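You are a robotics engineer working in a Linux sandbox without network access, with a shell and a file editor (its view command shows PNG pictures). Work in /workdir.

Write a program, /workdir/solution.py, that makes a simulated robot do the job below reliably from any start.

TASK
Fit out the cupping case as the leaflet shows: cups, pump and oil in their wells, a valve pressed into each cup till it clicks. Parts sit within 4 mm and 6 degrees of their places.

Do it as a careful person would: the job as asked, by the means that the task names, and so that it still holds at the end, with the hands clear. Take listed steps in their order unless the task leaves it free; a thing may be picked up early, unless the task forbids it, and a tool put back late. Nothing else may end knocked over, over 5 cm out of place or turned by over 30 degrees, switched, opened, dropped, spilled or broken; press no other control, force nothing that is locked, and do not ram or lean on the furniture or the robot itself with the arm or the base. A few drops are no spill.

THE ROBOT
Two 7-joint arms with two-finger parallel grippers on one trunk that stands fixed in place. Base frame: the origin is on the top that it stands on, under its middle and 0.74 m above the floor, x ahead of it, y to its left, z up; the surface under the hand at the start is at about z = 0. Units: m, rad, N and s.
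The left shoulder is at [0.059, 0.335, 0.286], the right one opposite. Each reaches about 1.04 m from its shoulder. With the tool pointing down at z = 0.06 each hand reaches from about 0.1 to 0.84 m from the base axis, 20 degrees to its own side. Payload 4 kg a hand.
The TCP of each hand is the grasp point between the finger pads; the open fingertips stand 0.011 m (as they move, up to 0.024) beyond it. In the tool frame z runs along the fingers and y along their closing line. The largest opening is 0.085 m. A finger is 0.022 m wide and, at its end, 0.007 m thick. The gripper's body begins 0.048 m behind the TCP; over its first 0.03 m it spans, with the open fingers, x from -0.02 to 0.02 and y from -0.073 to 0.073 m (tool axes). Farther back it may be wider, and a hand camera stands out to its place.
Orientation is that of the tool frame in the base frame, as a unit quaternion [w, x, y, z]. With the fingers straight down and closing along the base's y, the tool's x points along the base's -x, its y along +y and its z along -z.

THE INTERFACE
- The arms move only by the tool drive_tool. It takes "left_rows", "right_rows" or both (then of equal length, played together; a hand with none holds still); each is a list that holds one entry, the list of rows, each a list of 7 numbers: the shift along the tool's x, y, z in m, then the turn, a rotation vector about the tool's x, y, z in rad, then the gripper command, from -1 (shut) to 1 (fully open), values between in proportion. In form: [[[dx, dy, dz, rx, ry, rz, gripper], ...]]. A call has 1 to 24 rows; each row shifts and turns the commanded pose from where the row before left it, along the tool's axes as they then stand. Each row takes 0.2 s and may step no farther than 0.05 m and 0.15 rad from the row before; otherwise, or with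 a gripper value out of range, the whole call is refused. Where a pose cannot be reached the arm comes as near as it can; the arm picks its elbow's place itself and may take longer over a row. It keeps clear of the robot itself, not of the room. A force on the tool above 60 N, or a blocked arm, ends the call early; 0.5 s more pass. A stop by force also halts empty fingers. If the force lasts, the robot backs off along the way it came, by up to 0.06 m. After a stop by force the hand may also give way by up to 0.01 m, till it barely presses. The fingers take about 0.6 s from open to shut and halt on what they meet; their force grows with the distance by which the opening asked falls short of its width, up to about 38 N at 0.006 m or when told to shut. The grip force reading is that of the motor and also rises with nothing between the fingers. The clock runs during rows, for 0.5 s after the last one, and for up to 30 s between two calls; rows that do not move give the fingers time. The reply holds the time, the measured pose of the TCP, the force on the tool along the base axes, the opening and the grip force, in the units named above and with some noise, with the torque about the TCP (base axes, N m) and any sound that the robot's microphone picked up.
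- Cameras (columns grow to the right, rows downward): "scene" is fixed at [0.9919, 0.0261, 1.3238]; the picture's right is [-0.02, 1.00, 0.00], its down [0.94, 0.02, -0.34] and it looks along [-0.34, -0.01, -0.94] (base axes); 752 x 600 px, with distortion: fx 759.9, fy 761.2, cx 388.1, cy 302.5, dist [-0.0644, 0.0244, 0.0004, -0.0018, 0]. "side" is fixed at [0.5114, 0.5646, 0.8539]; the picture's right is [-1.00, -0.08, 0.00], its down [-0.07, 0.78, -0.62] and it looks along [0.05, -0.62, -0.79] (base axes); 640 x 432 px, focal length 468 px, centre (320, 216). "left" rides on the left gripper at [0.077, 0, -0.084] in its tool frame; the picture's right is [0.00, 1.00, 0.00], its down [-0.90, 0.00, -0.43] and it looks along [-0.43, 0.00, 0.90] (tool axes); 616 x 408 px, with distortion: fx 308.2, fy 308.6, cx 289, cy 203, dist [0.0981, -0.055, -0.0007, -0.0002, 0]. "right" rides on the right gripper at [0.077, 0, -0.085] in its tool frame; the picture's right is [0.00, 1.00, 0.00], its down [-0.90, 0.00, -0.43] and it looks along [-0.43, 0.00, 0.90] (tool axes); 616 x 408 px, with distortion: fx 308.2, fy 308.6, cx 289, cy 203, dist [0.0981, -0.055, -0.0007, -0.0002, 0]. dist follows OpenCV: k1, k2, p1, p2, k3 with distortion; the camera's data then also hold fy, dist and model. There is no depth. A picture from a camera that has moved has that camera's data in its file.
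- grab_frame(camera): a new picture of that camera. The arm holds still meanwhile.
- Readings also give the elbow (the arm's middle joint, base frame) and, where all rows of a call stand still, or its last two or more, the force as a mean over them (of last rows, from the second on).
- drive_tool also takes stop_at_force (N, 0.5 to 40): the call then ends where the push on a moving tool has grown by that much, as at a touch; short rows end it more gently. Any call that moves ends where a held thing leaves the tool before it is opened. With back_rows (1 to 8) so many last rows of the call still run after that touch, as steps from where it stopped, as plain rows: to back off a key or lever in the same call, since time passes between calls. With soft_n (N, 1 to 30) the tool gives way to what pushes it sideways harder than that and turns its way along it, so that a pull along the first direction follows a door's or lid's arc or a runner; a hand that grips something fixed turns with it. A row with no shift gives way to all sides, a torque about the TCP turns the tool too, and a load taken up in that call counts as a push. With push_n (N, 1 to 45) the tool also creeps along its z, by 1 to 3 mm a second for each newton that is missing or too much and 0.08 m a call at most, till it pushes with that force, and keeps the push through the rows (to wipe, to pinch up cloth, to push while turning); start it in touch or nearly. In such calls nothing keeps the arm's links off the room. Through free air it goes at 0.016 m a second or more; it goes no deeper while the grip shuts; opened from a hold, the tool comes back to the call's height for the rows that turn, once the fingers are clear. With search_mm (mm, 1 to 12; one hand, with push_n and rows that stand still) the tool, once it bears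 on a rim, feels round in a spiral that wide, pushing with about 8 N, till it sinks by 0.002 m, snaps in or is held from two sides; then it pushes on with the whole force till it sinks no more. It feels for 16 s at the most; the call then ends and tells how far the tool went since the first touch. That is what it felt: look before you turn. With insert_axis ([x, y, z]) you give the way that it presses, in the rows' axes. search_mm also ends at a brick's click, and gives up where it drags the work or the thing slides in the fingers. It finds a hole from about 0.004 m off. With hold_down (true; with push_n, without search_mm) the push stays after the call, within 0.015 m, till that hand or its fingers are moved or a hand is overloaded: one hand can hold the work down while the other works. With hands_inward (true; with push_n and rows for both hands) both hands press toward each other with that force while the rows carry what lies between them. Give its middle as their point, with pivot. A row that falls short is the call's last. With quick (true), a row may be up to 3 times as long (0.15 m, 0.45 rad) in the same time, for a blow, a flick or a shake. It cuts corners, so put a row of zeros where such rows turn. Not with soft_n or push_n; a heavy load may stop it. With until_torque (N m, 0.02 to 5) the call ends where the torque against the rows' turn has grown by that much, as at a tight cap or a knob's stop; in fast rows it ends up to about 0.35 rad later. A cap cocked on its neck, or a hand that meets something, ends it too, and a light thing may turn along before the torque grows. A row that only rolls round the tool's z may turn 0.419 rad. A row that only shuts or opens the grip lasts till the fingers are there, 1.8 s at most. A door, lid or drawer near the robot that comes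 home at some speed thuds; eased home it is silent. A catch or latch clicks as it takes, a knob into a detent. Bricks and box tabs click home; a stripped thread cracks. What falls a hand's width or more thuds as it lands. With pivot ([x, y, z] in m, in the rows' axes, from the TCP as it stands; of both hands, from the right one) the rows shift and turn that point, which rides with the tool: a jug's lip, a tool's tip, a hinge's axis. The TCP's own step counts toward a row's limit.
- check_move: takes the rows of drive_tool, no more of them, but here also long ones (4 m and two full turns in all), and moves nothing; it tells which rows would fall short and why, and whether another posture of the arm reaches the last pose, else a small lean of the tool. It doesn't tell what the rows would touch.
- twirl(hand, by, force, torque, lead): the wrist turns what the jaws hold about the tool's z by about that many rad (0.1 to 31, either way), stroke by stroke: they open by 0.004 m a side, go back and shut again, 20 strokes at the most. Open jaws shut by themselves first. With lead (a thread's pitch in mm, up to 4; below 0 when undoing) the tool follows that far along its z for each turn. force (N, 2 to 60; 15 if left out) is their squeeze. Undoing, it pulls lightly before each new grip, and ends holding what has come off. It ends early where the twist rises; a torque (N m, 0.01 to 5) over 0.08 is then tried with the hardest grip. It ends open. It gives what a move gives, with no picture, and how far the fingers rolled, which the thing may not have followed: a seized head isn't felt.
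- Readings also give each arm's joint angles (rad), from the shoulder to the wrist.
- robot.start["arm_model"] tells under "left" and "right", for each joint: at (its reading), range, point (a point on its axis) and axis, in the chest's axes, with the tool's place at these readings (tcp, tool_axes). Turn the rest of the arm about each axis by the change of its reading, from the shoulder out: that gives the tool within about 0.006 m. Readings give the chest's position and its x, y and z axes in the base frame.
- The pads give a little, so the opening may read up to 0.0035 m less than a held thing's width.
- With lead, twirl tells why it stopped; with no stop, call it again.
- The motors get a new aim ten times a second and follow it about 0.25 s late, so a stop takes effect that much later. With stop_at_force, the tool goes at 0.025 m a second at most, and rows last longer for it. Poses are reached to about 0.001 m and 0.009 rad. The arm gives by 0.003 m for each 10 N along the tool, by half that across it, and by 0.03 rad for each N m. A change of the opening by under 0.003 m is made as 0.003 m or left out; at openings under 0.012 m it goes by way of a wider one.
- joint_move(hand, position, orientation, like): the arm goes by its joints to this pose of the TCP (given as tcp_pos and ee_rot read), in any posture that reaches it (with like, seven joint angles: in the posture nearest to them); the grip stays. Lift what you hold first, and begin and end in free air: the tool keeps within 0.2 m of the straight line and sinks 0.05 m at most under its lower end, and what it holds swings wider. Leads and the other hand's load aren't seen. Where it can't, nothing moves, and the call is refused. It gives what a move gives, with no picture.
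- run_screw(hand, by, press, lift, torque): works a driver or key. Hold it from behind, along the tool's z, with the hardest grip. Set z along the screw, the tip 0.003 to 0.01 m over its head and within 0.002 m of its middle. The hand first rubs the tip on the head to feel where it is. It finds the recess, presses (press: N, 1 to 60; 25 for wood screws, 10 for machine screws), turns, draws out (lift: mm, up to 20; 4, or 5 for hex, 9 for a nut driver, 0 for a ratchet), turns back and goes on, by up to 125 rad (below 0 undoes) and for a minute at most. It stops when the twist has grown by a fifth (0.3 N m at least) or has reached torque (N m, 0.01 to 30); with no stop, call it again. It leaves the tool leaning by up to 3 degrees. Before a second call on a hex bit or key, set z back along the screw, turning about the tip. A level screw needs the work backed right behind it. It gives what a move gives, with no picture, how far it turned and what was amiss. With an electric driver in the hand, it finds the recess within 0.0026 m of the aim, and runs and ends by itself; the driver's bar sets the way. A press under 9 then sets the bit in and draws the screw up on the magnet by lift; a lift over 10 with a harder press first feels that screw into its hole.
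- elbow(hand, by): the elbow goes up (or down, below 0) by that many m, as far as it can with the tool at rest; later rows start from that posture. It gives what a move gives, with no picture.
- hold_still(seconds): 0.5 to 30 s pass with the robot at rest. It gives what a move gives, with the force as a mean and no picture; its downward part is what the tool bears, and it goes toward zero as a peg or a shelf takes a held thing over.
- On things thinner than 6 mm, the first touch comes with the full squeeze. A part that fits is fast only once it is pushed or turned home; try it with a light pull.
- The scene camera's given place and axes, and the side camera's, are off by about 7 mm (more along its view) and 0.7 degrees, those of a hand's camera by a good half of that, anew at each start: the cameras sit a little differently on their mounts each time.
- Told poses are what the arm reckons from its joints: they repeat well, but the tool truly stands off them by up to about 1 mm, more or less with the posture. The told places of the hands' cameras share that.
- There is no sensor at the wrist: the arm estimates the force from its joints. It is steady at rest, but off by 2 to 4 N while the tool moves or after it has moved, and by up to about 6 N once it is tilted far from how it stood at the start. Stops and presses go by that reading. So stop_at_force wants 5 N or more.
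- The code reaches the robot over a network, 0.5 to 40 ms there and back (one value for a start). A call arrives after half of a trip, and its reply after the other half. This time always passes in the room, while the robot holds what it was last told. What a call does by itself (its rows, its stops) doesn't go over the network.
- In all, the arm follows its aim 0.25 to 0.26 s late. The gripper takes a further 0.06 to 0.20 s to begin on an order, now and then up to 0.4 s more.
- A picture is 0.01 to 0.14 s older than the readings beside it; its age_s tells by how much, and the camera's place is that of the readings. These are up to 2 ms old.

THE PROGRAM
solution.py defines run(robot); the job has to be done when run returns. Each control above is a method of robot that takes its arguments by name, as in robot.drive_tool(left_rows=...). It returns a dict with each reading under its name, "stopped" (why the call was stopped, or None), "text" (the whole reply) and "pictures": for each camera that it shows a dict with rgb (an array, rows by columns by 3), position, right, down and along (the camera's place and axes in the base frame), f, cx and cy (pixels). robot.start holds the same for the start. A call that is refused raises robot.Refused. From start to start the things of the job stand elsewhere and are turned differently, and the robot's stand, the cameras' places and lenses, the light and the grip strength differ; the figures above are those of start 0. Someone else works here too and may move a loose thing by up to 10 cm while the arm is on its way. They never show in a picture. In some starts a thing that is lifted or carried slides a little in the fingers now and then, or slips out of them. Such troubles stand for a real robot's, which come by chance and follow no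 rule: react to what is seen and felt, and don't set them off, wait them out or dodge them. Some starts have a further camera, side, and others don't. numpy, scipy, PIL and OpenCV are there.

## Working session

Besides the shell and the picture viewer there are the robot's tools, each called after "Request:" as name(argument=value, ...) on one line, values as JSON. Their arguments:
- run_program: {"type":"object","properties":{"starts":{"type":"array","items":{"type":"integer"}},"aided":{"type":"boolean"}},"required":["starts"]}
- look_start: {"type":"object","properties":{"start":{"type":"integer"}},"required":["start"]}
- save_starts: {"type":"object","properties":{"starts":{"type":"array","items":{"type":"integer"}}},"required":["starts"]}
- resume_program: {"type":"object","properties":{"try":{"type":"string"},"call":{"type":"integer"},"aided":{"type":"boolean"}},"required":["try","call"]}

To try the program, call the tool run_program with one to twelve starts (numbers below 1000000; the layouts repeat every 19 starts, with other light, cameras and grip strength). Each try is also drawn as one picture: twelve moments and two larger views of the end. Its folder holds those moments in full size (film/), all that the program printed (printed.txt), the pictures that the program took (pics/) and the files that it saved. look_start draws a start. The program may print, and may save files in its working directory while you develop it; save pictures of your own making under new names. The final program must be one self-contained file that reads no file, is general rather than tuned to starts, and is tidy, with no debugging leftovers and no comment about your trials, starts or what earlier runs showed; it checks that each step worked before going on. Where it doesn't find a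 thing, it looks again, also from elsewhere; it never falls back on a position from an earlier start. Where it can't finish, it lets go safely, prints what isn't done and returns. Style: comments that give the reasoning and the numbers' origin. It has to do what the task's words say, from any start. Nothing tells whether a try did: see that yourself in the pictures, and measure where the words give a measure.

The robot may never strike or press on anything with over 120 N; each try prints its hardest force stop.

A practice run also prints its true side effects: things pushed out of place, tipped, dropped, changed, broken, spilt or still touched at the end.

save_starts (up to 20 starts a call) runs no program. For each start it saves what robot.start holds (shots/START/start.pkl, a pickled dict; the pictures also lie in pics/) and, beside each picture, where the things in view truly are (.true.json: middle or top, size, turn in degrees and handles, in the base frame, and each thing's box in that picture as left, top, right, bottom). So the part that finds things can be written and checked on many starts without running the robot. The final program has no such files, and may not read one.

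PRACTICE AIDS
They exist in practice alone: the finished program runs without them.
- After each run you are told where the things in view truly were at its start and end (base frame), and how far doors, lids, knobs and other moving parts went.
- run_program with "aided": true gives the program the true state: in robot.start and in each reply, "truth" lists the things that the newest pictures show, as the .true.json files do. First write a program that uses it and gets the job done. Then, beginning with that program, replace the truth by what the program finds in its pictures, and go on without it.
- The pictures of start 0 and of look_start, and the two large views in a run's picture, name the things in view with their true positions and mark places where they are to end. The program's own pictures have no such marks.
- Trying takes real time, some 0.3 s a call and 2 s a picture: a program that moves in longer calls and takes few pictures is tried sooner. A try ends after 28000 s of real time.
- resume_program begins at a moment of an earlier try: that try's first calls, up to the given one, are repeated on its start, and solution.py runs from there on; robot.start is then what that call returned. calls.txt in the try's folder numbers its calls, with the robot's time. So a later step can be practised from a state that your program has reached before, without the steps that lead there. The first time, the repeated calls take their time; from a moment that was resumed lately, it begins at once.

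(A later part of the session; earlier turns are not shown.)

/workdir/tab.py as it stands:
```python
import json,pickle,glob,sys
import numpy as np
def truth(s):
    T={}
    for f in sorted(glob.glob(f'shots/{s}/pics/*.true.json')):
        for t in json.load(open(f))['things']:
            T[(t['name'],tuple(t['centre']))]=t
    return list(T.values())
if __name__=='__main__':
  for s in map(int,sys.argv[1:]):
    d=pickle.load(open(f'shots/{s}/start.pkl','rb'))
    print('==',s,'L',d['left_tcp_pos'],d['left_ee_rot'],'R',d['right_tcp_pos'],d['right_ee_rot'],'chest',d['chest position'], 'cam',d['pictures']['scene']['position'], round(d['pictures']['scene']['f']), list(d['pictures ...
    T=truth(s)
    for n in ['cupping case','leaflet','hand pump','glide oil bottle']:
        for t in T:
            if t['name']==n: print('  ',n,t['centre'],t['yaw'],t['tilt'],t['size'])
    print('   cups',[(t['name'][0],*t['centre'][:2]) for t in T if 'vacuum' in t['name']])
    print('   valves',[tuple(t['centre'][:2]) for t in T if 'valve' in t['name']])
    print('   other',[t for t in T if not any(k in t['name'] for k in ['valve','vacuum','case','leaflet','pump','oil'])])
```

Request:
look_start(start=3)

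```text
clock: 0.0
left_tcp_pos: [0.4088, 0.2118, 0.3519]
left_ee_rot: [0.001, 0.0, 1.0, 0.0]
left_force: [0.0, 0.0, 0.0]
left_ft_torque: [0.0, 0.0, 0.0]
left_opening: 0.0853
left_grasp_force: 0.1
left_joint angles: [-0.251, 0.19, -0.702, 1.552, 0.124, 1.445, 2.684]
left_elbow: [0.131, 0.3551, 0.7]
right_tcp_pos: [0.4424, -0.1251, 0.2807]
right_ee_rot: [0.002, 0.001, 1.0, 0.001]
right_force: [0.0, 0.0, 0.0]
right_ft_torque: [0.0, 0.0, 0.0]
right_opening: 0.0853
right_grasp_force: 0.0
right_joint angles: [0.066, 0.387, -0.611, 1.539, 0.229, 1.285, 2.435]
right_elbow: [0.216, -0.3258, 0.677]
chest position: [0.0001, 0.0, 0.2858]
chest axes: [[1.0, 0.0004, 0.0], [-0.0004, 1.0, 0.0], [0.0, 0.0, 1.0]]
pictures: runs/003_start3/pics/000_scene.png, runs/003_start3/pics/000_right.png, runs/003_start3/pics/000_left.png, runs/003_start3/pics/000_side.png
```

```bash
cd /workdir; python3 tab.py 19 20 21 22 41 24 | cut -c1-260; cat runs/003_start3/pics/*scene.json; python3 -c "
import cv2, numpy as np
ims=[cv2.imread(f'shots/{i}/pics/000_scene.png') for i in (19,22,41,21)]
cv2.imwrite(f'v/a.png',np.vstack([np.hstack(ims[:2]),np.hstack(ims[2:])]))
"
```

```text
== 19 L [0.3634, 0.0974, 0.3522] [0.0, 0.0, 1.0, 0.0] R [0.3912, -0.6688, 0.2935] [0.0, 0.0, 1.0, 0.0] chest [0.0, -0.0001, 0.2859] cam [ 0.6286 -0.273   1.1741] 633 ['scene', 'right', 'left', 'side']
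   cupping case [0.476, -0.026, 0.011] -31.0 0 [0.29, 0.22, 0.022]
   hand pump [0.208, 0.15, 0.017] -135.0 5 [0.15, 0.026, 0.026]
   glide oil bottle [0.245, 0.119, 0.042] 17.0 0 [0.03, 0.03, 0.075]
   cups [('l', 0.519, -0.366), ('l', 0.791, -0.216), ('m', 0.661, -0.308), ('m', 0.68, -0.196), ('s', 0.726, -0.262), ('s', 0.745, -0.15)]
   valves [(0.375, 0.198), (0.343, 0.166), (0.339, 0.233), (0.308, 0.202), (0.304, 0.269), (0.272, 0.237), (0.269, 0.163)]
   other []
== 20 L [0.4278, 0.1678, 0.3069] [0.0, 0.001, 1.0, 0.0] R [0.5128, -0.3076, 0.287] [0.001, 0.0, 1.0, 0.0] chest [-0.0002, 0.0, 0.2859] cam [0.793  0.1389 1.0195] 609 ['scene', 'right', 'left', 'side']
   cupping case [0.447, -0.058, 0.011] -43.0 0 [0.29, 0.22, 0.022]
   hand pump [0.216, 0.154, 0.017] -128.0 5 [0.15, 0.026, 0.026]
   glide oil bottle [0.251, 0.065, 0.042] -41.0 0 [0.03, 0.03, 0.075]
   cups [('l', 0.538, -0.329), ('l', 0.791, -0.206), ('m', 0.687, -0.328), ('m', 0.678, -0.215), ('s', 0.739, -0.267), ('s', 0.73, -0.154)]
   valves [(0.376, 0.221), (0.348, 0.186), (0.337, 0.252), (0.309, 0.217), (0.298, 0.283), (0.27, 0.248), (0.275, 0.174)]
   other []
== 21 L [0.3647, 0.0916, 0.3372] [0.0, -0.001, 1.0, 0.0] R [0.4537, -0.3001, 0.2581] [0.001, 0.001, 1.0, 0.0] chest [-0.0, -0.0001, 0.2857] cam [ 0.7221 -0.1245  1.0568] 691 ['scene', 'right', 'left', 'side']
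   cupping case [0.473, -0.087, 0.011] 87.0 0 [0.29, 0.22, 0.022]
   hand pump [0.414, 0.218, 0.017] -170.0 5 [0.15, 0.026, 0.026]
   glide oil bottle [0.421, 0.166, 0.042] 81.0 0 [0.03, 0.03, 0.075]
   cups [('l', 0.405, -0.37), ('l', 0.574, -0.462), ('m', 0.415, -0.443), ('m', 0.504, -0.373), ('s', 0.495, -0.452), ('s', 0.584, -0.383)]
   valves [(0.578, 0.161), (0.534, 0.154), (0.57, 0.21), (0.525, 0.203), (0.561, 0.26), (0.517, 0.252)]
   other [{'name': 'cup tray', 'centre': [0.5, -0.413, 0.006], 'size': [0.18, 0.26, 0.012], 'yaw': 83.0, 'tilt': 0, 'foot_top_z': [0.0, 0.012], 'box': [242, 153, 346, 199]}]
== 22 L [0.4279, 0.1692, 0.3535] [0.0, -0.001, 1.0, 0.0] R [0.4235, -0.1779, 0.3202] [0.0, -0.001, 1.0, 0.0] chest [-0.0001, 0.0001, 0.2857] cam [0.6489 0.3703 1.4025] 735 ['scene', 'right', 'left', 'side']
   cupping case [0.524, 0.043, 0.011] -7.0 0 [0.29, 0.22, 0.022]
   leaflet [0.448, 0.091, 0.16] 55.0 2 [0.42, 0.193, 0.265]
   hand pump [0.458, 0.375, 0.017] -180.0 128 [0.15, 0.026, 0.026]
   cups [('l', 0.429, -0.202), ('l', 0.596, -0.267), ('m', 0.436, -0.282), ('m', 0.509, -0.195), ('s', 0.516, -0.275), ('s', 0.588, -0.188)]
   valves [(0.615, 0.254), (0.57, 0.254), (0.615, 0.304), (0.57, 0.304), (0.615, 0.354), (0.57, 0.354)]
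   other [{'name': 'cup tray', 'centre': [0.512, -0.235, 0.006], 'size': [0.18, 0.26, 0.012], 'yaw': 95.0, 'tilt': 0, 'foot_top_z': [0.0, 0.012], 'box': [160, 191, 300, 275]}]
== 41 L [0.5691, 0.2641, 0.2534] [0.002, 0.0, 1.0, 0.001] R [0.4974, -0.2192, 0.2981] [0.001, 0.0, 1.0, 0.0] chest [0.0001, -0.0, 0.2858] cam [ 0.8003 -0.0103  1.0903] 701 ['scene', 'right', 'left', 'side']
   cupping case [0.524, 0.043, 0.011] -7.0 0 [0.29, 0.22, 0.022]
   leaflet [0.448, 0.091, 0.16] 55.0 2 [0.42, 0.193, 0.265]
   hand pump [0.458, 0.375, 0.017] -180.0 128 [0.15, 0.026, 0.026]
   cups [('l', 0.429, -0.202), ('l', 0.596, -0.267), ('m', 0.436, -0.282), ('m', 0.509, -0.195), ('s', 0.516, -0.275), ('s', 0.588, -0.188)]
   valves [(0.615, 0.254), (0.615, 0.304), (0.57, 0.304), (0.615, 0.354), (0.57, 0.354), (0.515, 0.304)]
   other [{'name': 'cup tray', 'centre': [0.512, -0.235, 0.006], 'size': [0.18, 0.26, 0.012], 'yaw': 95.0, 'tilt': 0, 'foot_top_z': [0.0, 0.012], 'box': [197, 209, 288, 282]}]
== 24 L [0.4388, 0.1393, 0.2442] [0.0, -0.001, 1.0, -0.001] R [0.4206, -0.1866, 0.3295] [0.001, 0.001, 1.0, 0.0] chest [-0.0002, 0.0001, 0.2859] cam [0.8045 0.26   1.3245] 760 ['scene', 'right', 'left', 'side']
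   cupping case [0.409, -0.015, 0.011] -115.0 0 [0.29, 0.22, 0.022]
   hand pump [0.149, 0.173, 0.017] -138.0 5 [0.15, 0.026, 0.026]
   glide oil bottle [0.138, 0.082, 0.042] -136.0 0 [0.03, 0.03, 0.075]
   cups [('l', 0.526, -0.222), ('l', 0.695, -0.163), ('m', 0.583, -0.278), ('m', 0.582, -0.164), ('s', 0.639, -0.22), ('s', 0.637, -0.107)]
   valves [(0.318, 0.211), (0.284, 0.182), (0.285, 0.249), (0.251, 0.219), (0.251, 0.286), (0.218, 0.256), (0.21, 0.182)]
   other []
{"position": [0.6268, 0.1748, 1.4488], "right": [-0.9834, 0.1814, 0.0], "down": [0.1789, 0.9696, -0.1667], "along": [-0.0302, -0.1639, -0.986], "f": 742.9, "cx": 388.1, "cy": 302.5, "fy": 744.2, "dist": [-0.0644, 0.0244, 0.0004, -0.0018, 0], "model": "radial", "age_s": 0.048}
```

View /workdir/v/a.png

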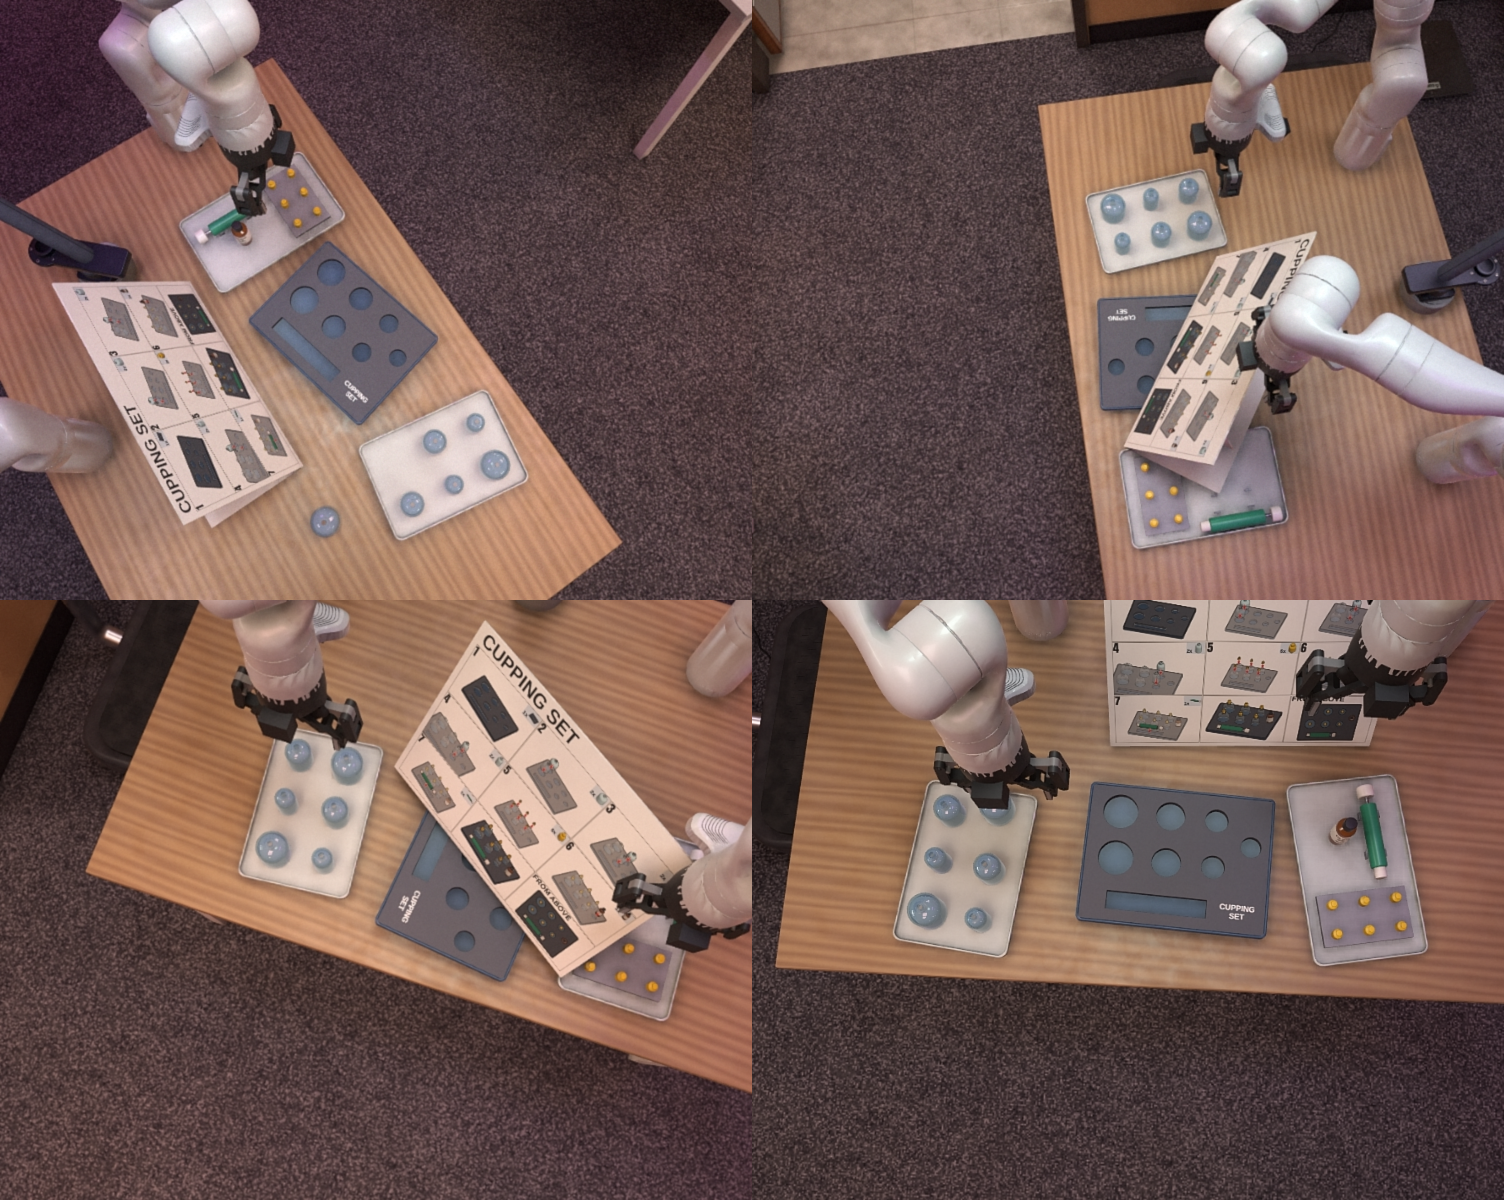

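View /workdir/runs/003_start3/pics/000_side.png

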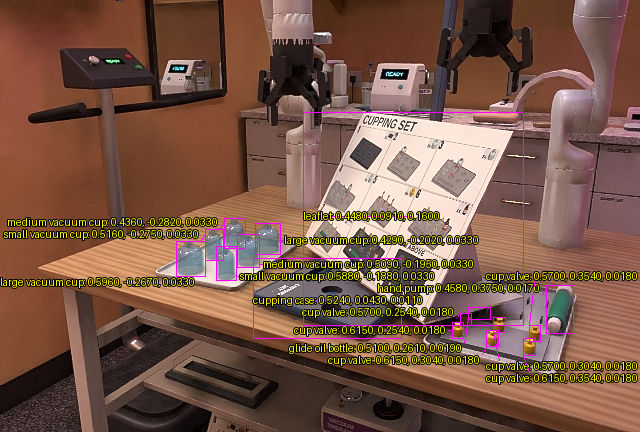

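```bash
cd /workdir; mkdir -p dev; cat > dev/mot.py <<'E'
import numpy as np, pickle, time, json
from scipy.spatial.transform import Rotation as Rot
def q2R(q): return Rot.from_quat([q[1],q[2],q[3],q[0]]).as_matrix()
DOWN=np.diag([-1.,1,-1])
def Rz(a): return Rot.from_rotvec([0,0,a]).as_matrix()
def Rdown(yaw,pitch=0.): return Rz(yaw)@DOWN@Rot.from_rotvec([0,pitch,0]).as_matrix()
class M:
    def __init__(s,robot):
        s.r=robot; s.last=robot.start; s.g={'left':1.,'right':1.}; s.log=[]
    def pose(s,h): return np.array(s.last[h+'_tcp_pos']),q2R(s.last[h+'_ee_rot'])
    def rows(s,h,p1,R1,step=0.045,ang=0.14,g=None):
        p0,R0=s.pose(h)
        g=s.g[h] if g is None else g
        rv=Rot.from_matrix(R0.T@R1).as_rotvec()
        n=max(1,int(np.ceil(max(np.linalg.norm(p1-p0)/step,np.linalg.norm(rv)/ang))))
        out=[];R=R0
        for i in range(n):
            out.append([*(R.T@(p1-p0)/n),*(rv/n),g]); R=R@Rot.from_rotvec(rv/n).as_matrix()
        return [[float(x) for x in r] for r in out]
    def drive(s,h,rows,**k):
        for i in range(0,len(rows),24):
            s.last=s.r.drive_tool(**{h+'_rows':[rows[i:i+24]]},**k)
            if s.last['stopped']: print('STOP',s.last['stopped']); break
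        s.g[h]=rows[-1][6]
        return s.last
    def move(s,h,p,R=None,step=0.045,g=None,**k):
        p=np.array(p,float)
        if R is None: R=s.pose(h)[1]
        s.drive(h,s.rows(h,p,R,step=step,g=g),**k)
        p1,R1=s.pose(h)
        print(h,'->',p.round(4),'err mm',((p1-p)*1000).round(1),'rot',Rot.from_matrix(R1@R.T).as_rotvec().round(3),'F',s.last[h+'_force'],'t',s.last['clock'],'open',s.last[h+'_opening'])
        return s.last
    def grip(s,h,w,n=1):
        g=float(np.clip(w/0.085*2-1,-1,1))
        s.drive(h,[[0,0,0,0,0,0,g]]*n)
        print(h,'grip',w,s.last[h+'_opening'],s.last[h+'_grasp_force'],s.last['clock'])
    def pic(s,c,tag=''):
        r=s.r.grab_frame(camera=c)
        s.log.append((tag,c,dict(r))); s.last={**s.last,**r}
        return r
    def save(s): pickle.dump(s.log,open('log.pkl','wb'))
E
cat dev/mot.py > solution.py; cat >> solution.py <<'E'
def run(robot):
    m=M(robot)
    T=robot.start['truth']
    print(type(T), T if not isinstance(T,list) else T[:3])
    print([a for a in dir(robot)])
    m.move('right',[0.66,-0.24,0.2],Rdown(0))
    print(m.last['text']); print(m.last.keys(), m.last.get('pictures',{}).keys())
    r=m.pic('right'); print(r['text']); print(r.keys()); print(r['truth'])
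    m.move('right',[0.745,-0.15,0.09],Rdown(0)); m.pic('right')
    m.move('right',[0.791,-0.216,0.09],Rdown(0)); m.pic('right')
    m.move('right',[0.791,-0.216,0.12],Rdown(0.5)); m.pic('right')
    m.move('right',[0.60,-0.36,0.12],Rdown(0.0)); 
    m.move('right',[0.519,-0.366,0.08],Rdown(-0.5)); m.pic('right')
    m.move('right',[0.55,-0.45,0.3],Rdown(0))
    m.move('left',[0.476,-0.026,0.2],Rdown(0)); m.pic('left')
    m.move('left',[0.476,-0.026,0.2],Rdown(-1.2)); m.pic('left')
    m.move('left',[0.45,0.0,0.08],Rdown(-1.2)); m.pic('left')
    m.move('left',[0.375,0.198,0.10],Rdown(-1.2)); m.pic('left')
    m.move('left',[0.375,0.198,0.05],Rdown(-1.2)); m.pic('left')
    m.move('left',[0.375,0.198,0.15],Rdown(-1.2))
    m.move('left',[0.23,0.14,0.15],Rdown(-1.8)); m.pic('left')
    m.move('left',[0.208,0.15,0.11],Rdown(-2.4)); m.pic('left')
    m.move('left',[0.35,0.1,0.25],Rdown(-2.0,-0.5)); m.pic('left')
    m.pic('scene'); m.pic('side')
    print(robot.check_move(left_rows=[[[0,0,0,0,0,3.0,1],[0,0,0,0,0,3.0,1]]]))
    m.save()
E
```

```text
(no output)
```

Request:
run_program(starts=[0], aided=true)

```text
start 0: the program ran to its end; ended at 30 s after 32 calls; force stops 0; side effects: none; picture: runs/004_start0/film.png
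truly, at the start (base frame, m): cupping case middle [0.476, -0.026, 0.011], turned -31.0 degrees; large vacuum cup middle [0.519, -0.366, 0.029], turned -137.0 degrees; large vacuum cup middle [0.791, -0.216, 0.033], turned 125.0 degrees; medium vacuum cup middle [0.661, -0.308, 0.033], turned 125.0 degrees; medium vacuum cup middle [0.68, -0.196, 0.033], turned 125.0 degrees; small vacuum cup middle [0.726, -0.262, 0.033], turned 125.0 degrees; small vacuum cup middle [0.745, -0.15, 0.033], turned 125.0 degrees; hand pump middle [0.208, 0.15, 0.017], turned -135.0 degrees; glide oil bottle middle [0.245, 0.119, 0.042], turned 17.0 degrees; cup valve middle [0.375, 0.198, 0.018], turned 135.0 degrees; cup valve middle [0.343, 0.166, 0.018], turned 135.0 degrees; cup valve middle [0.339, 0.233, 0.018], turned 135.0 degrees; cup valve middle [0.308, 0.202, 0.018], turned 135.0 degrees; cup valve middle [0.304, 0.269, 0.018], turned 135.0 degrees; cup valve middle [0.272, 0.237, 0.018], turned 135.0 degrees; leaflet middle [0.241, -0.203, 0.133], turned 135.0 degrees
truly, at the end (base frame, m): cupping case middle [0.476, -0.026, 0.011], turned -31.0 degrees; large vacuum cup middle [0.519, -0.366, 0.029], turned -137.0 degrees; large vacuum cup middle [0.791, -0.216, 0.033], turned 125.0 degrees; medium vacuum cup middle [0.661, -0.308, 0.033], turned 125.0 degrees; medium vacuum cup middle [0.68, -0.196, 0.033], turned 125.0 degrees; small vacuum cup middle [0.726, -0.262, 0.033], turned 125.0 degrees; small vacuum cup middle [0.745, -0.15, 0.033], turned 125.0 degrees; hand pump middle [0.208, 0.15, 0.017], turned -135.0 degrees; glide oil bottle middle [0.245, 0.119, 0.042], turned 17.0 degrees; cup valve middle [0.375, 0.198, 0.018], turned 135.0 degrees; cup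 valve middle [0.343, 0.166, 0.018], turned 135.0 degrees; cup valve middle [0.339, 0.233, 0.018], turned 135.0 degrees; cup valve middle [0.308, 0.202, 0.018], turned 135.0 degrees; cup valve middle [0.304, 0.269, 0.018], turned 135.0 degrees; cup valve middle [0.272, 0.237, 0.018], turned 135.0 degrees; valve tray middle [0.269, 0.163, 0.007], turned 135.0 degrees
ort': 'row 1, 2 (row 1: joint 6, 7 at its end (1 is at the shoulder); short by 0.001 m and 2.985 rad; another posture of the arm reaches the last pose)', 'truth': [{'name': 'cupping case', 'centre': [0.476, -0.026, 0.011], 'size': [0.29, 0.22, 0.022], 'yaw': -31.0, 'tilt': 0, 'foot_top_z': [0.0, 0.022]}, {'name': 'large vacuum cup', 'centre': [0.519, -0.366, 0.029], 'size': [0.052, 0.052, 0.058], 'yaw': -137.0, 'tilt': 0, 'foot_top_z': [0.0, 0.058]}, {'name': 'large vacuum cup', 'centre': [0.791, -0.216, 0.033], 'size': [0.052, 0.052, 0.058], 'yaw': 125.0, 'tilt': 0, 'foot_top_z': [0.004, 0.062]}, {'name': 'medium vacuum cup', 'centre': [0.661, -0.308, 0.033], 'size': [0.043, 0.043, 0.058], 'yaw': 125.0, 'tilt': 0, 'foot_top_z': [0.004, 0.062]}, {'name': 'medium vacuum cup', 'centre': [0.68, -0.196, 0.033], 'size': [0.043, 0.043, 0.058], 'yaw': 125.0, 'tilt': 0, 'foot_top_z': [0.004, 0.062]}, {'name': 'small vacuum cup', 'centre': [0.726, -0.262, 0.033], 'size': [0.034, 0.034, 0.058], 'yaw': 125.0, 'tilt': 0, 'foot_top_z': [0.004, 0.062]}, {'name': 'small vacuum cup', 'centre': [0.745, -0.15, 0.033], 'size': [0.034, 0.034, 0.058], 'yaw': 125.0, 'tilt': 0, 'foot_top_z': [0.004, 0.062]}, {'name': 'hand pump', 'centre': [0.208, 0.15, 0.017], 'size': [0.15, 0.026, 0.026], 'yaw': -135.0, 'tilt': 5, 'foot_top_z': [0.003, 0.031]}, {'name': 'glide oil bottle', 'centre': [0.245, 0.119, 0.042], 'size': [0.03, 0.03, 0.075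], 'yaw': 17.0, 'tilt': 0, 'foot_top_z': [0.004, 0.079]}, {'name': 'cup valve', 'centre': [0.375, 0.198, 0.018], 'size': [0.015, 0.015, 0.026], 'yaw': 135.0, 'tilt': 0, 'foot_top_z': [0.005, 0.031]}, {'name': 'cup valve', 'centre': [0.343, 0.166, 0.018], 'size': [0.015, 0.015, 0.026], 'yaw': 135.0, 'tilt': 0, 'foot_top_z': [0.005, 0.031]}, {'name': 'cup valve', 'centre': [0.339, 0.233, 0.018], 'size': [0.015, 0.015, 0.026], 'yaw': 135.0, 'tilt': 0, 'foot_top_z': [0.005, 0.031]}, {'name': 'cup valve', 'centre': [0.308, 0.202, 0.018], 'size': [0.015, 0.015, 0.026], 'yaw': 135.0, 'tilt': 0, 'foot_top_z': [0.005, 0.031]}, {'name': 'cup valve', 'centre': [0.304, 0.269, 0.018], 'size': [0.015, 0.015, 0.026], 'yaw': 135.0, 'tilt': 0, 'foot_top_z': [0.005, 0.031]}, {'name': 'cup valve', 'centre': [0.272, 0.237, 0.018], 'size': [0.015, 0.015, 0.026], 'yaw': 135.0, 'tilt': 0, 'foot_top_z': [0.005, 0.031]}, {'name': 'valve tray', 'centre': [0.269, 0.163, 0.007], 'size': [0.18, 0.29, 0.013], 'yaw': 135.0, 'tilt': 0, 'foot_top_z': [0.0, 0.013]}], 'pictures': {}}
```

```bash
cd /workdir/runs/004_start0; ls . pics film; cut -c1-420 printed.txt; head -20 calls.txt | cut -c1-200
```

```text
.:
calls.txt
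film
film.png
log.pkl
pics
printed.txt
solution.py

film:
00_0s.png
01_8s.png
02_8s.png
03_13s.png
04_13s.png
05_21s.png
06_21s.png
07_26s.png
08_26s.png
09_30s.png
10_30s.png
11_30s.png

pics:
000_left.json
000_left.png
000_right.json
000_right.png
000_scene.json
000_scene.png
000_side.json
000_side.png
002_right.json
002_right.png
004_right.json
004_right.png
006_right.json
006_right.png
009_right.json
009_right.png
013_right.json
013_right.png
016_left.json
016_left.png
019_left.json
019_left.png
021_left.json
021_left.png
023_left.json
023_left.png
025_left.json
025_left.png
029_left.json
029_left.png
031_left.json
031_left.png
033_left.json
033_left.png
034_scene.json
034_scene.png
035_side.json
035_side.png
<class 'list'> [{'name': 'cupping case', 'centre': [0.476, -0.026, 0.011], 'size': [0.29, 0.22, 0.022], 'yaw': -31.0, 'tilt': 0, 'foot_top_z': [0.0, 0.022]}, {'name': 'large vacuum cup', 'centre': [0.519, -0.366, 0.029], 'size': [0.052, 0.052, 0.058], 'yaw': -137.0, 'tilt': 0, 'foot_top_z': [0.0, 0.058]}, {'name': 'large vacuum cup', 'centre': [0.791, -0.216, 0.033], 'size': [0.052, 0.052, 0.058], 'yaw': 125.0, 'tilt
['Refused', '__class__', '__copy__', '__deepcopy__', '__delattr__', '__dict__', '__dir__', '__doc__', '__eq__', '__firstlineno__', '__format__', '__ge__', '__getattr__', '__getattribute__', '__getstate__', '__gt__', '__hash__', '__init__', '__init_subclass__', '__le__', '__lt__', '__module__', '__ne__', '__new__', '__reduce__', '__reduce_ex__', '__repr__', '__setattr__', '__sizeof__', '__static_attributes__', '__str_
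right -> [ 0.66 -0.24  0.2 ] err mm [-0.5  0.1 -0.2] rot [0.004 0.002 0.004] F [-0.2, 0.1, 0.4] t 2.1 open 0.0852
clock: 2.1
left_tcp_pos: [0.4164, 0.1954, 0.3225]
left_ee_rot: [0.0, 0.0, 1.0, 0.0]
left_force: [0.1, 0.2, -0.1]
left_ft_torque: [-0.01, 0.0, 0.0]
left_opening: 0.0852
left_grasp_force: 0.0
left_joint angles: [-0.175, 0.236, -0.675, 1.595, 0.15, 1.363, 2.623]
left_elbow: [0.1519, 0.3531, 0.696]
right_tcp_pos: [0.6595, -0.2399, 0.1998]
right_ee_rot: [-0.001, -0.002, 1.0, 0.002]
right_force: [-0.2, 0.1, 0.4]
right_ft_torque: [-0.04, -0.06, 0.1]
right_opening: 0.0852
right_grasp_force: 0.1
right_joint angles: [-0.145, 0.901, -0.74, 0.986, 0.56, 1.429, 2.686]
right_elbow: [0.383, -0.3841, 0.5499]
right joints allow a turn about the tool's z of: [6.283, -0.524]
chest position: [-0.0003, 0.0, 0.2856]
chest axes: [[1.0, 0.0, 0.0], [0.0, 1.0, 0.0], [0.0, 0.0, 1.0]]
dict_keys(['stopped', 'text', 'clock', 'left_tcp_pos', 'left_ee_rot', 'left_force', 'left_ft_torque', 'left_opening', 'left_grasp_force', 'left_joint angles', 'left_elbow', 'right_tcp_pos', 'right_ee_rot', 'right_force', 'right_ft_torque', 'right_opening', 'right_grasp_force', 'right_joint angles', 'right_elbow', "right joints allow a turn about the tool's z of", 'chest position', 'chest axes', 'truth', 'pictures']) 
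taken
dict_keys(['stopped', 'text', 'taken', 'truth', 'pictures'])
[{'name': 'cupping case', 'centre': [0.476, -0.026, 0.011], 'size': [0.29, 0.22, 0.022], 'yaw': -31.0, 'tilt': 0, 'foot_top_z': [0.0, 0.022]}, {'name': 'large vacuum cup', 'centre': [0.519, -0.366, 0.029], 'size': [0.052, 0.052, 0.058], 'yaw': -137.0, 'tilt': 0, 'foot_top_z': [0.0, 0.058]}, {'name': 'large vacuum cup', 'centre': [0.791, -0.216, 0.033], 'size': [0.052, 0.052, 0.058], 'yaw': 125.0, 'tilt': 0, 'foot_top
right -> [ 0.745 -0.15   0.09 ] err mm [-0.1 -0.1 -0.2] rot [-0.008 -0.002 -0.008] F [0.2, 1.3, 0.3] t 3.6 open 0.0852
right -> [ 0.791 -0.216  0.09 ] err mm [-15.5  20.9  -1. ] rot [ 0.002 -0.006  0.002] F [0.3, -0.1, 1.2] t 4.9 open 0.0852
right -> [ 0.791 -0.216  0.12 ] err mm [-13.9  16.1 -23.2] rot [ 0.004 -0.009 -0.412] F [0.6, 0.1, -0.3] t 8.1 open 0.0852
right -> [ 0.6  -0.36  0.12] err mm [ 0.3  0.5 -0.1] rot [-0.002  0.    -0.002] F [0.6, 1.0, 1.5] t 11.4 open 0.0852
right -> [ 0.519 -0.366  0.08 ] err mm [-0.8 -1.1 -0.4] rot [ 0.002 -0.     0.001] F [1.1, 1.5, 0.5] t 13.5 open 0.0852
right -> [ 0.55 -0.45  0.3 ] err mm [0.  0.4 0.5] rot [ 0.002 -0.004  0.   ] F [0.8, -0.6, 0.2] t 15.2 open 0.0852
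left -> [ 0.476 -0.026  0.2  ] err mm [-0.2  0.3  0.8] rot [0. 0. 0.] F [0.5, 0.2, 0.2] t 17.7 open 0.0852
left -> [ 0.476 -0.026  0.2  ] err mm [-0.2 -0.6 -0.5] rot [0.    0.    0.002] F [1.3, 2.0, 0.3] t 20.8 open 0.0852
left -> [0.45 0.   0.08] err mm [-0.9  0.2 -0.6] rot [0.    0.    0.002] F [0.8, -0.6, 0.9] t 21.9 open 0.0852
left -> [0.375 0.198 0.1  ] err mm [1.6 1.  0.5] rot [-0.003 -0.001  0.002] F [1.2, -0.4, -0.8] t 23.6 open 0.0852
left -> [0.375 0.198 0.05 ] err mm [-0.5 -1.1 -0.6] rot [ 0.001  0.004 -0.008] F [0.6, 0.3, 1.6] t 24.7 open 0.0852
left -> [0.375 0.198 0.15 ] err mm [-0.4  0.5  0.8] rot [ 0.002 -0.001  0.002] F [-0.3, -0.1, 0.1] t 25.8 open 0.0852
left -> [0.23 0.14 0.15] err mm [ 0.1 -0.7 -0.4] rot [ 0.002 -0.009 -0.003] F [1.8, 1.0, 0.0] t 27.4 open 0.0852
left -> [0.208 0.15  0.11 ] err mm [ 0.6 -0.8 -0.3] rot [-0.005  0.009  0.004] F [0.4, 0.7, 2.3] t 28.9 open 0.0852
left -> [0.35 0.1  0.25] err mm [-64.7  23.  -62.3] rot [ 0.185 -0.124 -0.169] F [-1.2, 0.6, -2.0] t 30.1 open 0.0852
{'stopped': None, 'text': 'left hand would fall short: row 1, 2 (row 1: joint 6, 7 at its end (1 is at the shoulder); short by 0.001 m and 2.985 rad; another posture of the arm reaches the last pose)', 'left hand would fall short': 'row 1, 2 (row 1: joint 6, 7 at its end (1 is at the shoulder); short by 0.001 m and 2.985 rad; another posture of the arm reaches the last pose)', 'truth': [{'name': 'cupping case', 'cent
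1 2.1 s drive_tool
2 2.1 s grab_frame
3 3.6 s drive_tool
4 3.6 s grab_frame
5 4.9 s drive_tool
6 4.9 s grab_frame
7 8.1 s drive_tool
8 8.2 s grab_frame
9 11.4 s drive_tool
10 13.5 s drive_tool
11 13.5 s grab_frame
12 15.2 s drive_tool
13 17.7 s drive_tool
14 17.7 s grab_frame
15 20.8 s drive_tool
16 20.8 s grab_frame
17 21.9 s drive_tool
18 21.9 s grab_frame
19 23.6 s drive_tool
20 23.6 s grab_frame
```

```bash
cd /workdir; cat > dev/mont.py <<'E'
import cv2,sys,numpy as np
def mont(ims,cols,out,scale=1.):
    ims=[cv2.imread(i) if isinstance(i,str) else i for i in ims]
    if scale!=1: ims=[cv2.resize(i,None,fx=scale,fy=scale,interpolation=cv2.INTER_CUBIC if scale>1 else cv2.INTER_AREA) for i in ims]
    H=max(i.shape[0] for i in ims);W=max(i.shape[1] for i in ims)
    rows=(len(ims)+cols-1)//cols
    o=np.zeros((rows*H,cols*W,3),np.uint8)
    for k,i in enumerate(ims):
        if i.ndim==2: i=cv2.cvtColor(i,cv2.COLOR_GRAY2BGR)
        o[k//cols*H:k//cols*H+i.shape[0],k%cols*W:k%cols*W+i.shape[1]]=i
    cv2.imwrite(out,o)
if __name__=='__main__':
    mont(sys.argv[4:],int(sys.argv[2]),sys.argv[1],float(sys.argv[3]))
E
P=runs/004_start0/pics; python3 dev/mont.py v/a.png 2 1.3 $P/002_right.png $P/004_right.png $P/009_right.png $P/013_right.png $P/016_left.png $P/019_left.png;  python3 dev/mont.py v/b.png 2 1.3 $P/021_left.png $P/023_left.png $P/025_left.png $P/029_left.png $P/031_left.png $P/033_left.png
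```

```text
(no output)
```

View /workdir/v/a.png

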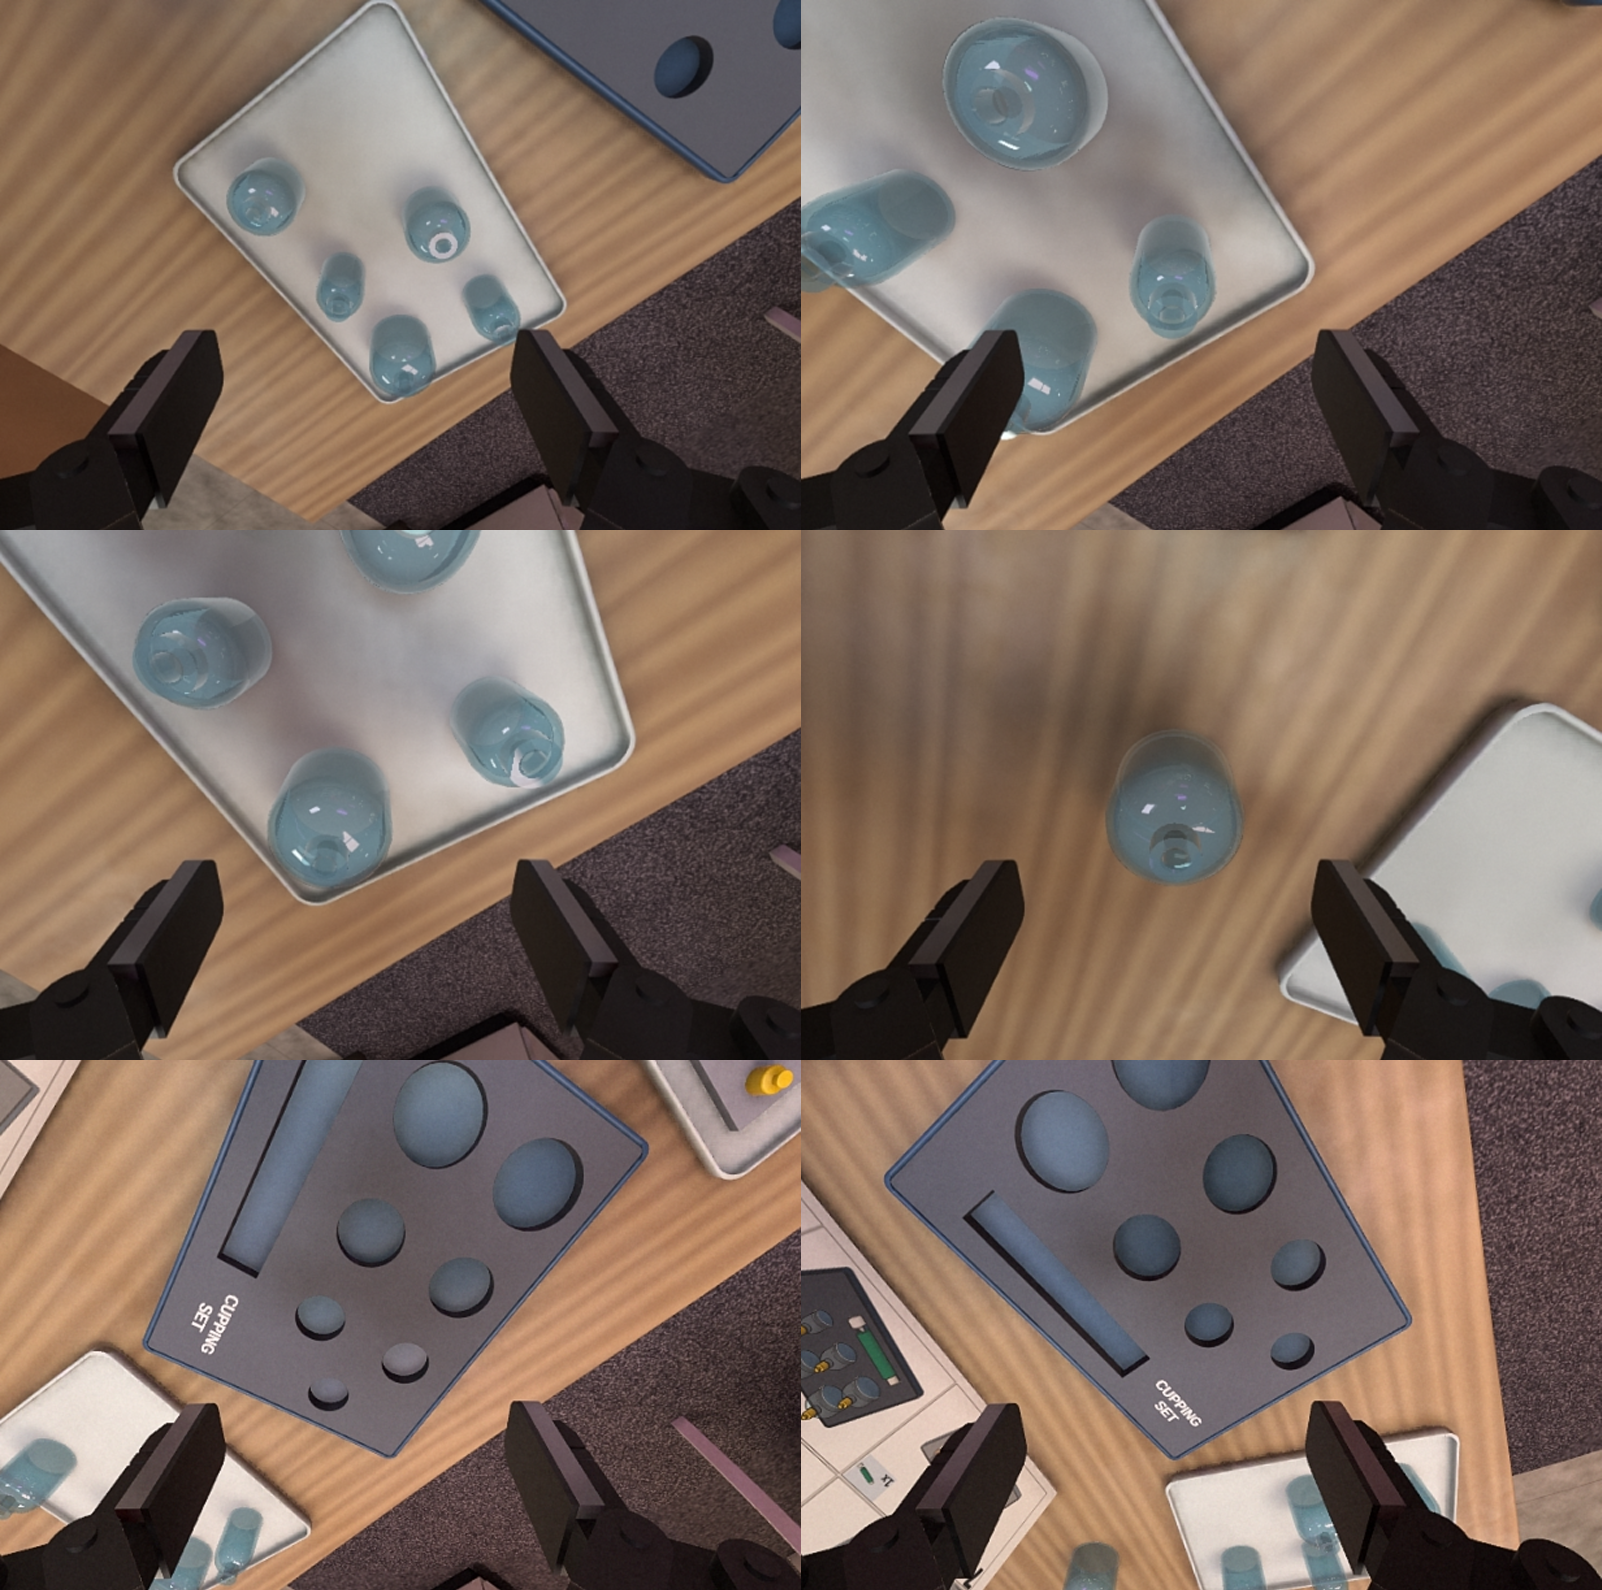

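View /workdir/v/b.png

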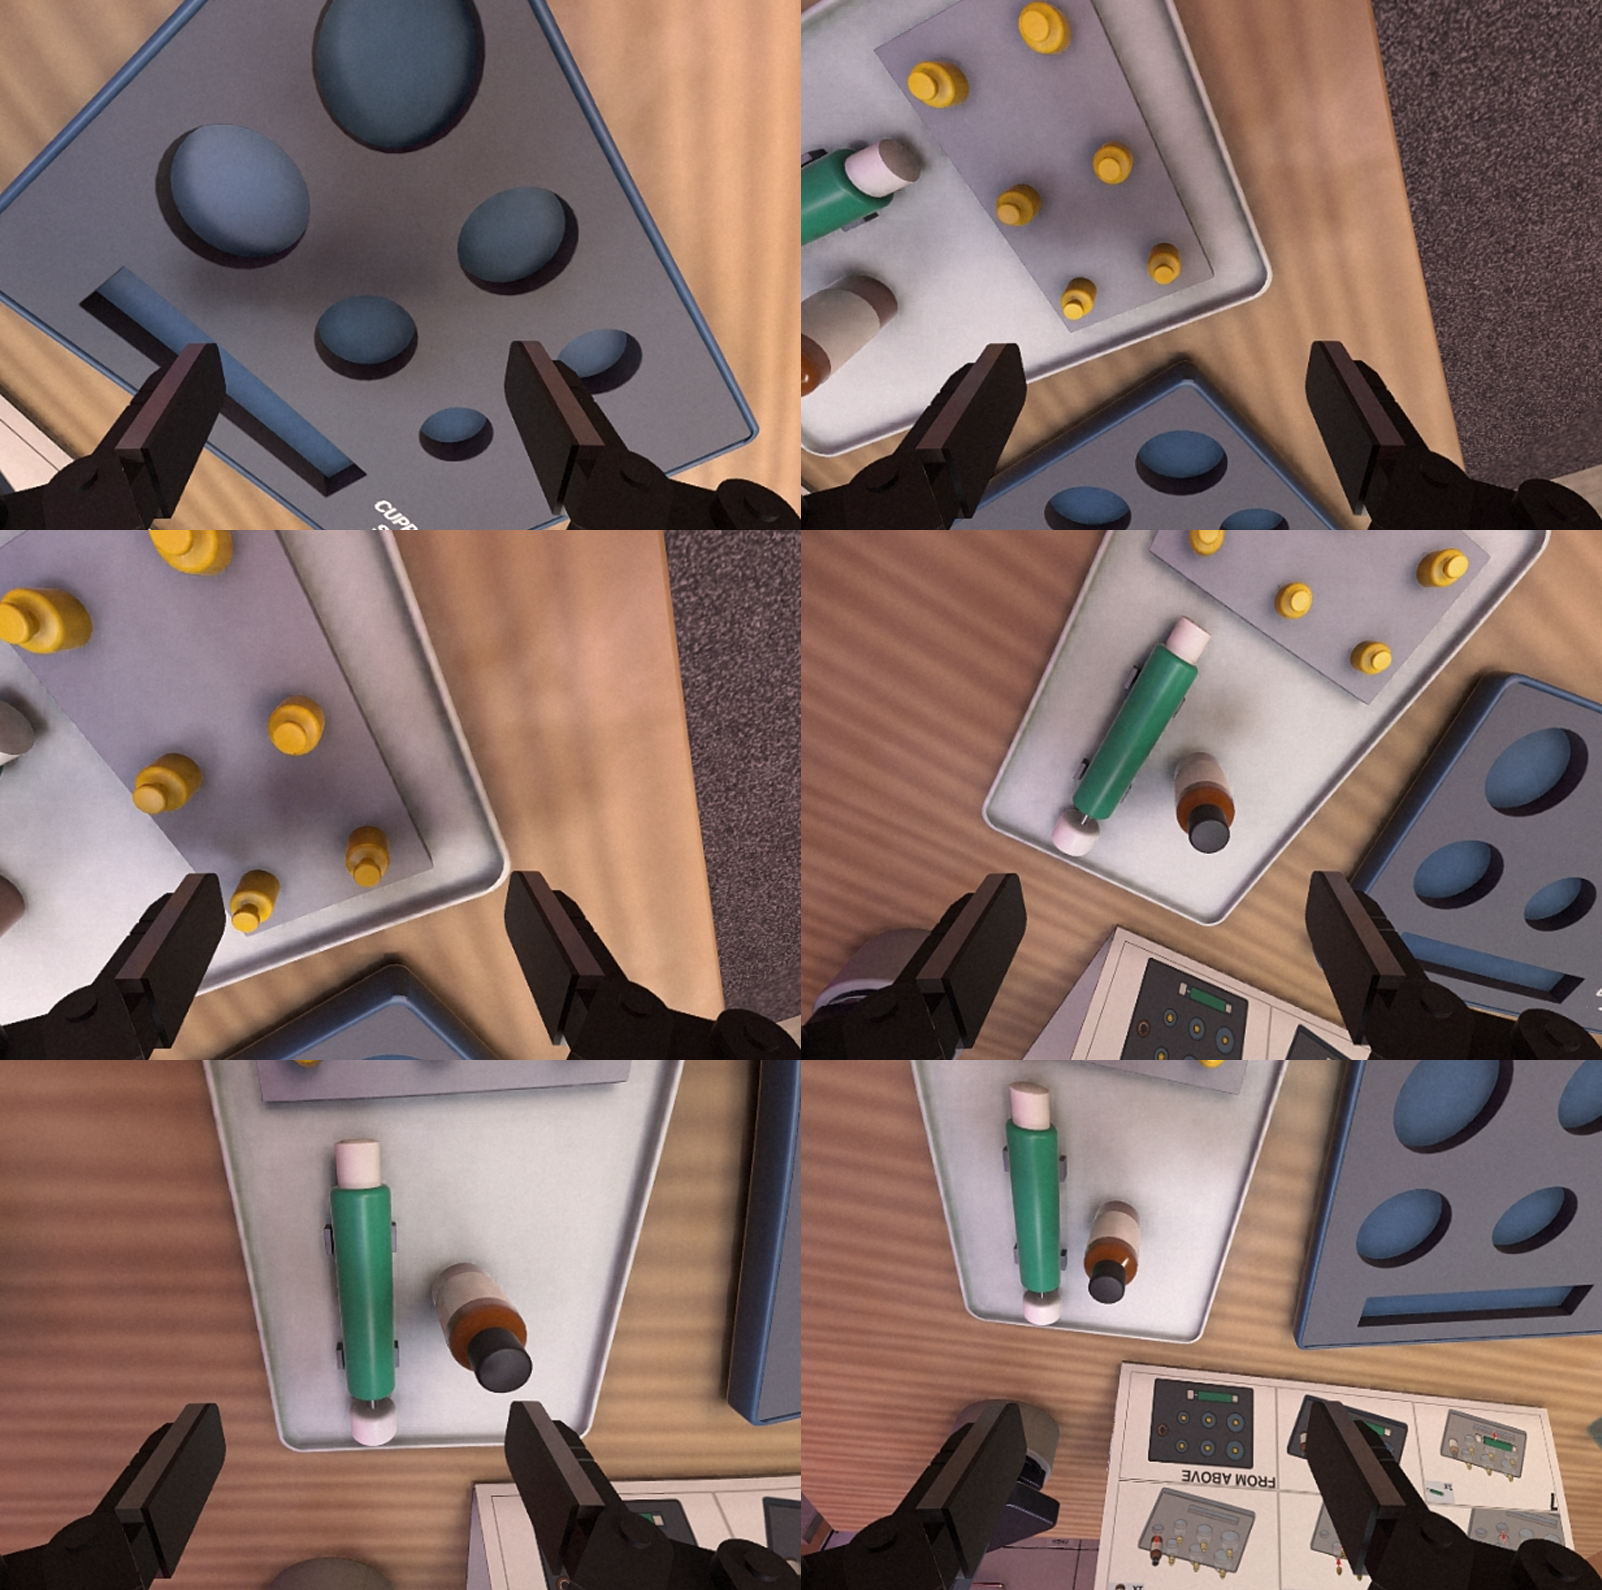

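```bash
cd /workdir; cat > dev/cam0.py <<'E'
import numpy as np, cv2
class Cam:
    def __init__(s,p):
        s.img=p['rgb']; s.pos=np.array(p['position'],float)
        R=np.array([p['right'],p['down'],p['along']],float).T
        u,_,v=np.linalg.svd(R); s.R=u@v
        s.f=np.array([p['f'],p.get('fy',p['f'])]); s.c=np.array([p['cx'],p['cy']])
        s.d=np.array(p.get('dist',np.zeros(5)),float)
    def proj(s,P):
        Q=(np.asarray(P)-s.pos)@s.R
        x=Q[...,0]/Q[...,2];y=Q[...,1]/Q[...,2]
        k1,k2,p1,p2,k3=s.d; r2=x*x+y*y; k=1+r2*(k1+r2*(k2+r2*k3))
        return np.stack([x*k+2*p1*x*y+p2*(r2+2*x*x),y*k+p1*(r2+2*y*y)+2*p2*x*y],-1)*s.f+s.c
    def top(s,c,yaw,z,w,h,res):
        u,v=np.meshgrid((np.arange(w)-w/2+.5)*res,-(np.arange(h)-h/2+.5)*res)
        P=np.stack([c[0]+u*np.cos(yaw)-v*np.sin(yaw),c[1]+u*np.sin(yaw)+v*np.cos(yaw),np.full(u.shape,z)],-1)
        uv=s.proj(P).astype(np.float32)
        return cv2.remap(s.img,uv[...,0],uv[...,1],cv2.INTER_CUBIC)
E
python3 - <<'E'
import sys; sys.path.insert(0,'dev')
from cam0 import *; from mont import mont
import pickle
L=pickle.load(open('runs/004_start0/log.pkl','rb'))
ims=[]
for i in (5,6):
    c=Cam(L[i][2]['pictures'][L[i][1]])
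    t=c.top((0.476,-0.026),np.radians(-31),0.022,800,640,0.0004)[...,::-1].copy()
    for k in range(-150,151,10):
        cv2.line(t,(int(400+k*2.5),0),(int(400+k*2.5),12 if k%50 else 25),(255,255,255),1)
        cv2.line(t,(0,int(320+k*2.5)),(12 if k%50 else 25,int(320+k*2.5)),(255,255,255),1)
    ims.append(t)
mont(ims,2,'v/a.png')
a=cv2.imread('runs/004_start0/pics/004_right.png'); b=cv2.imread('runs/004_start0/pics/013_right.png');c=cv2.imread('runs/004_start0/pics/033_left.png')
mont([a[150:280,220:350],b[145:280,220:350],a[5:135,105:240],c[235:335,255:380]],4,'v/b.png',3)
E
```

```text
(no output)
```

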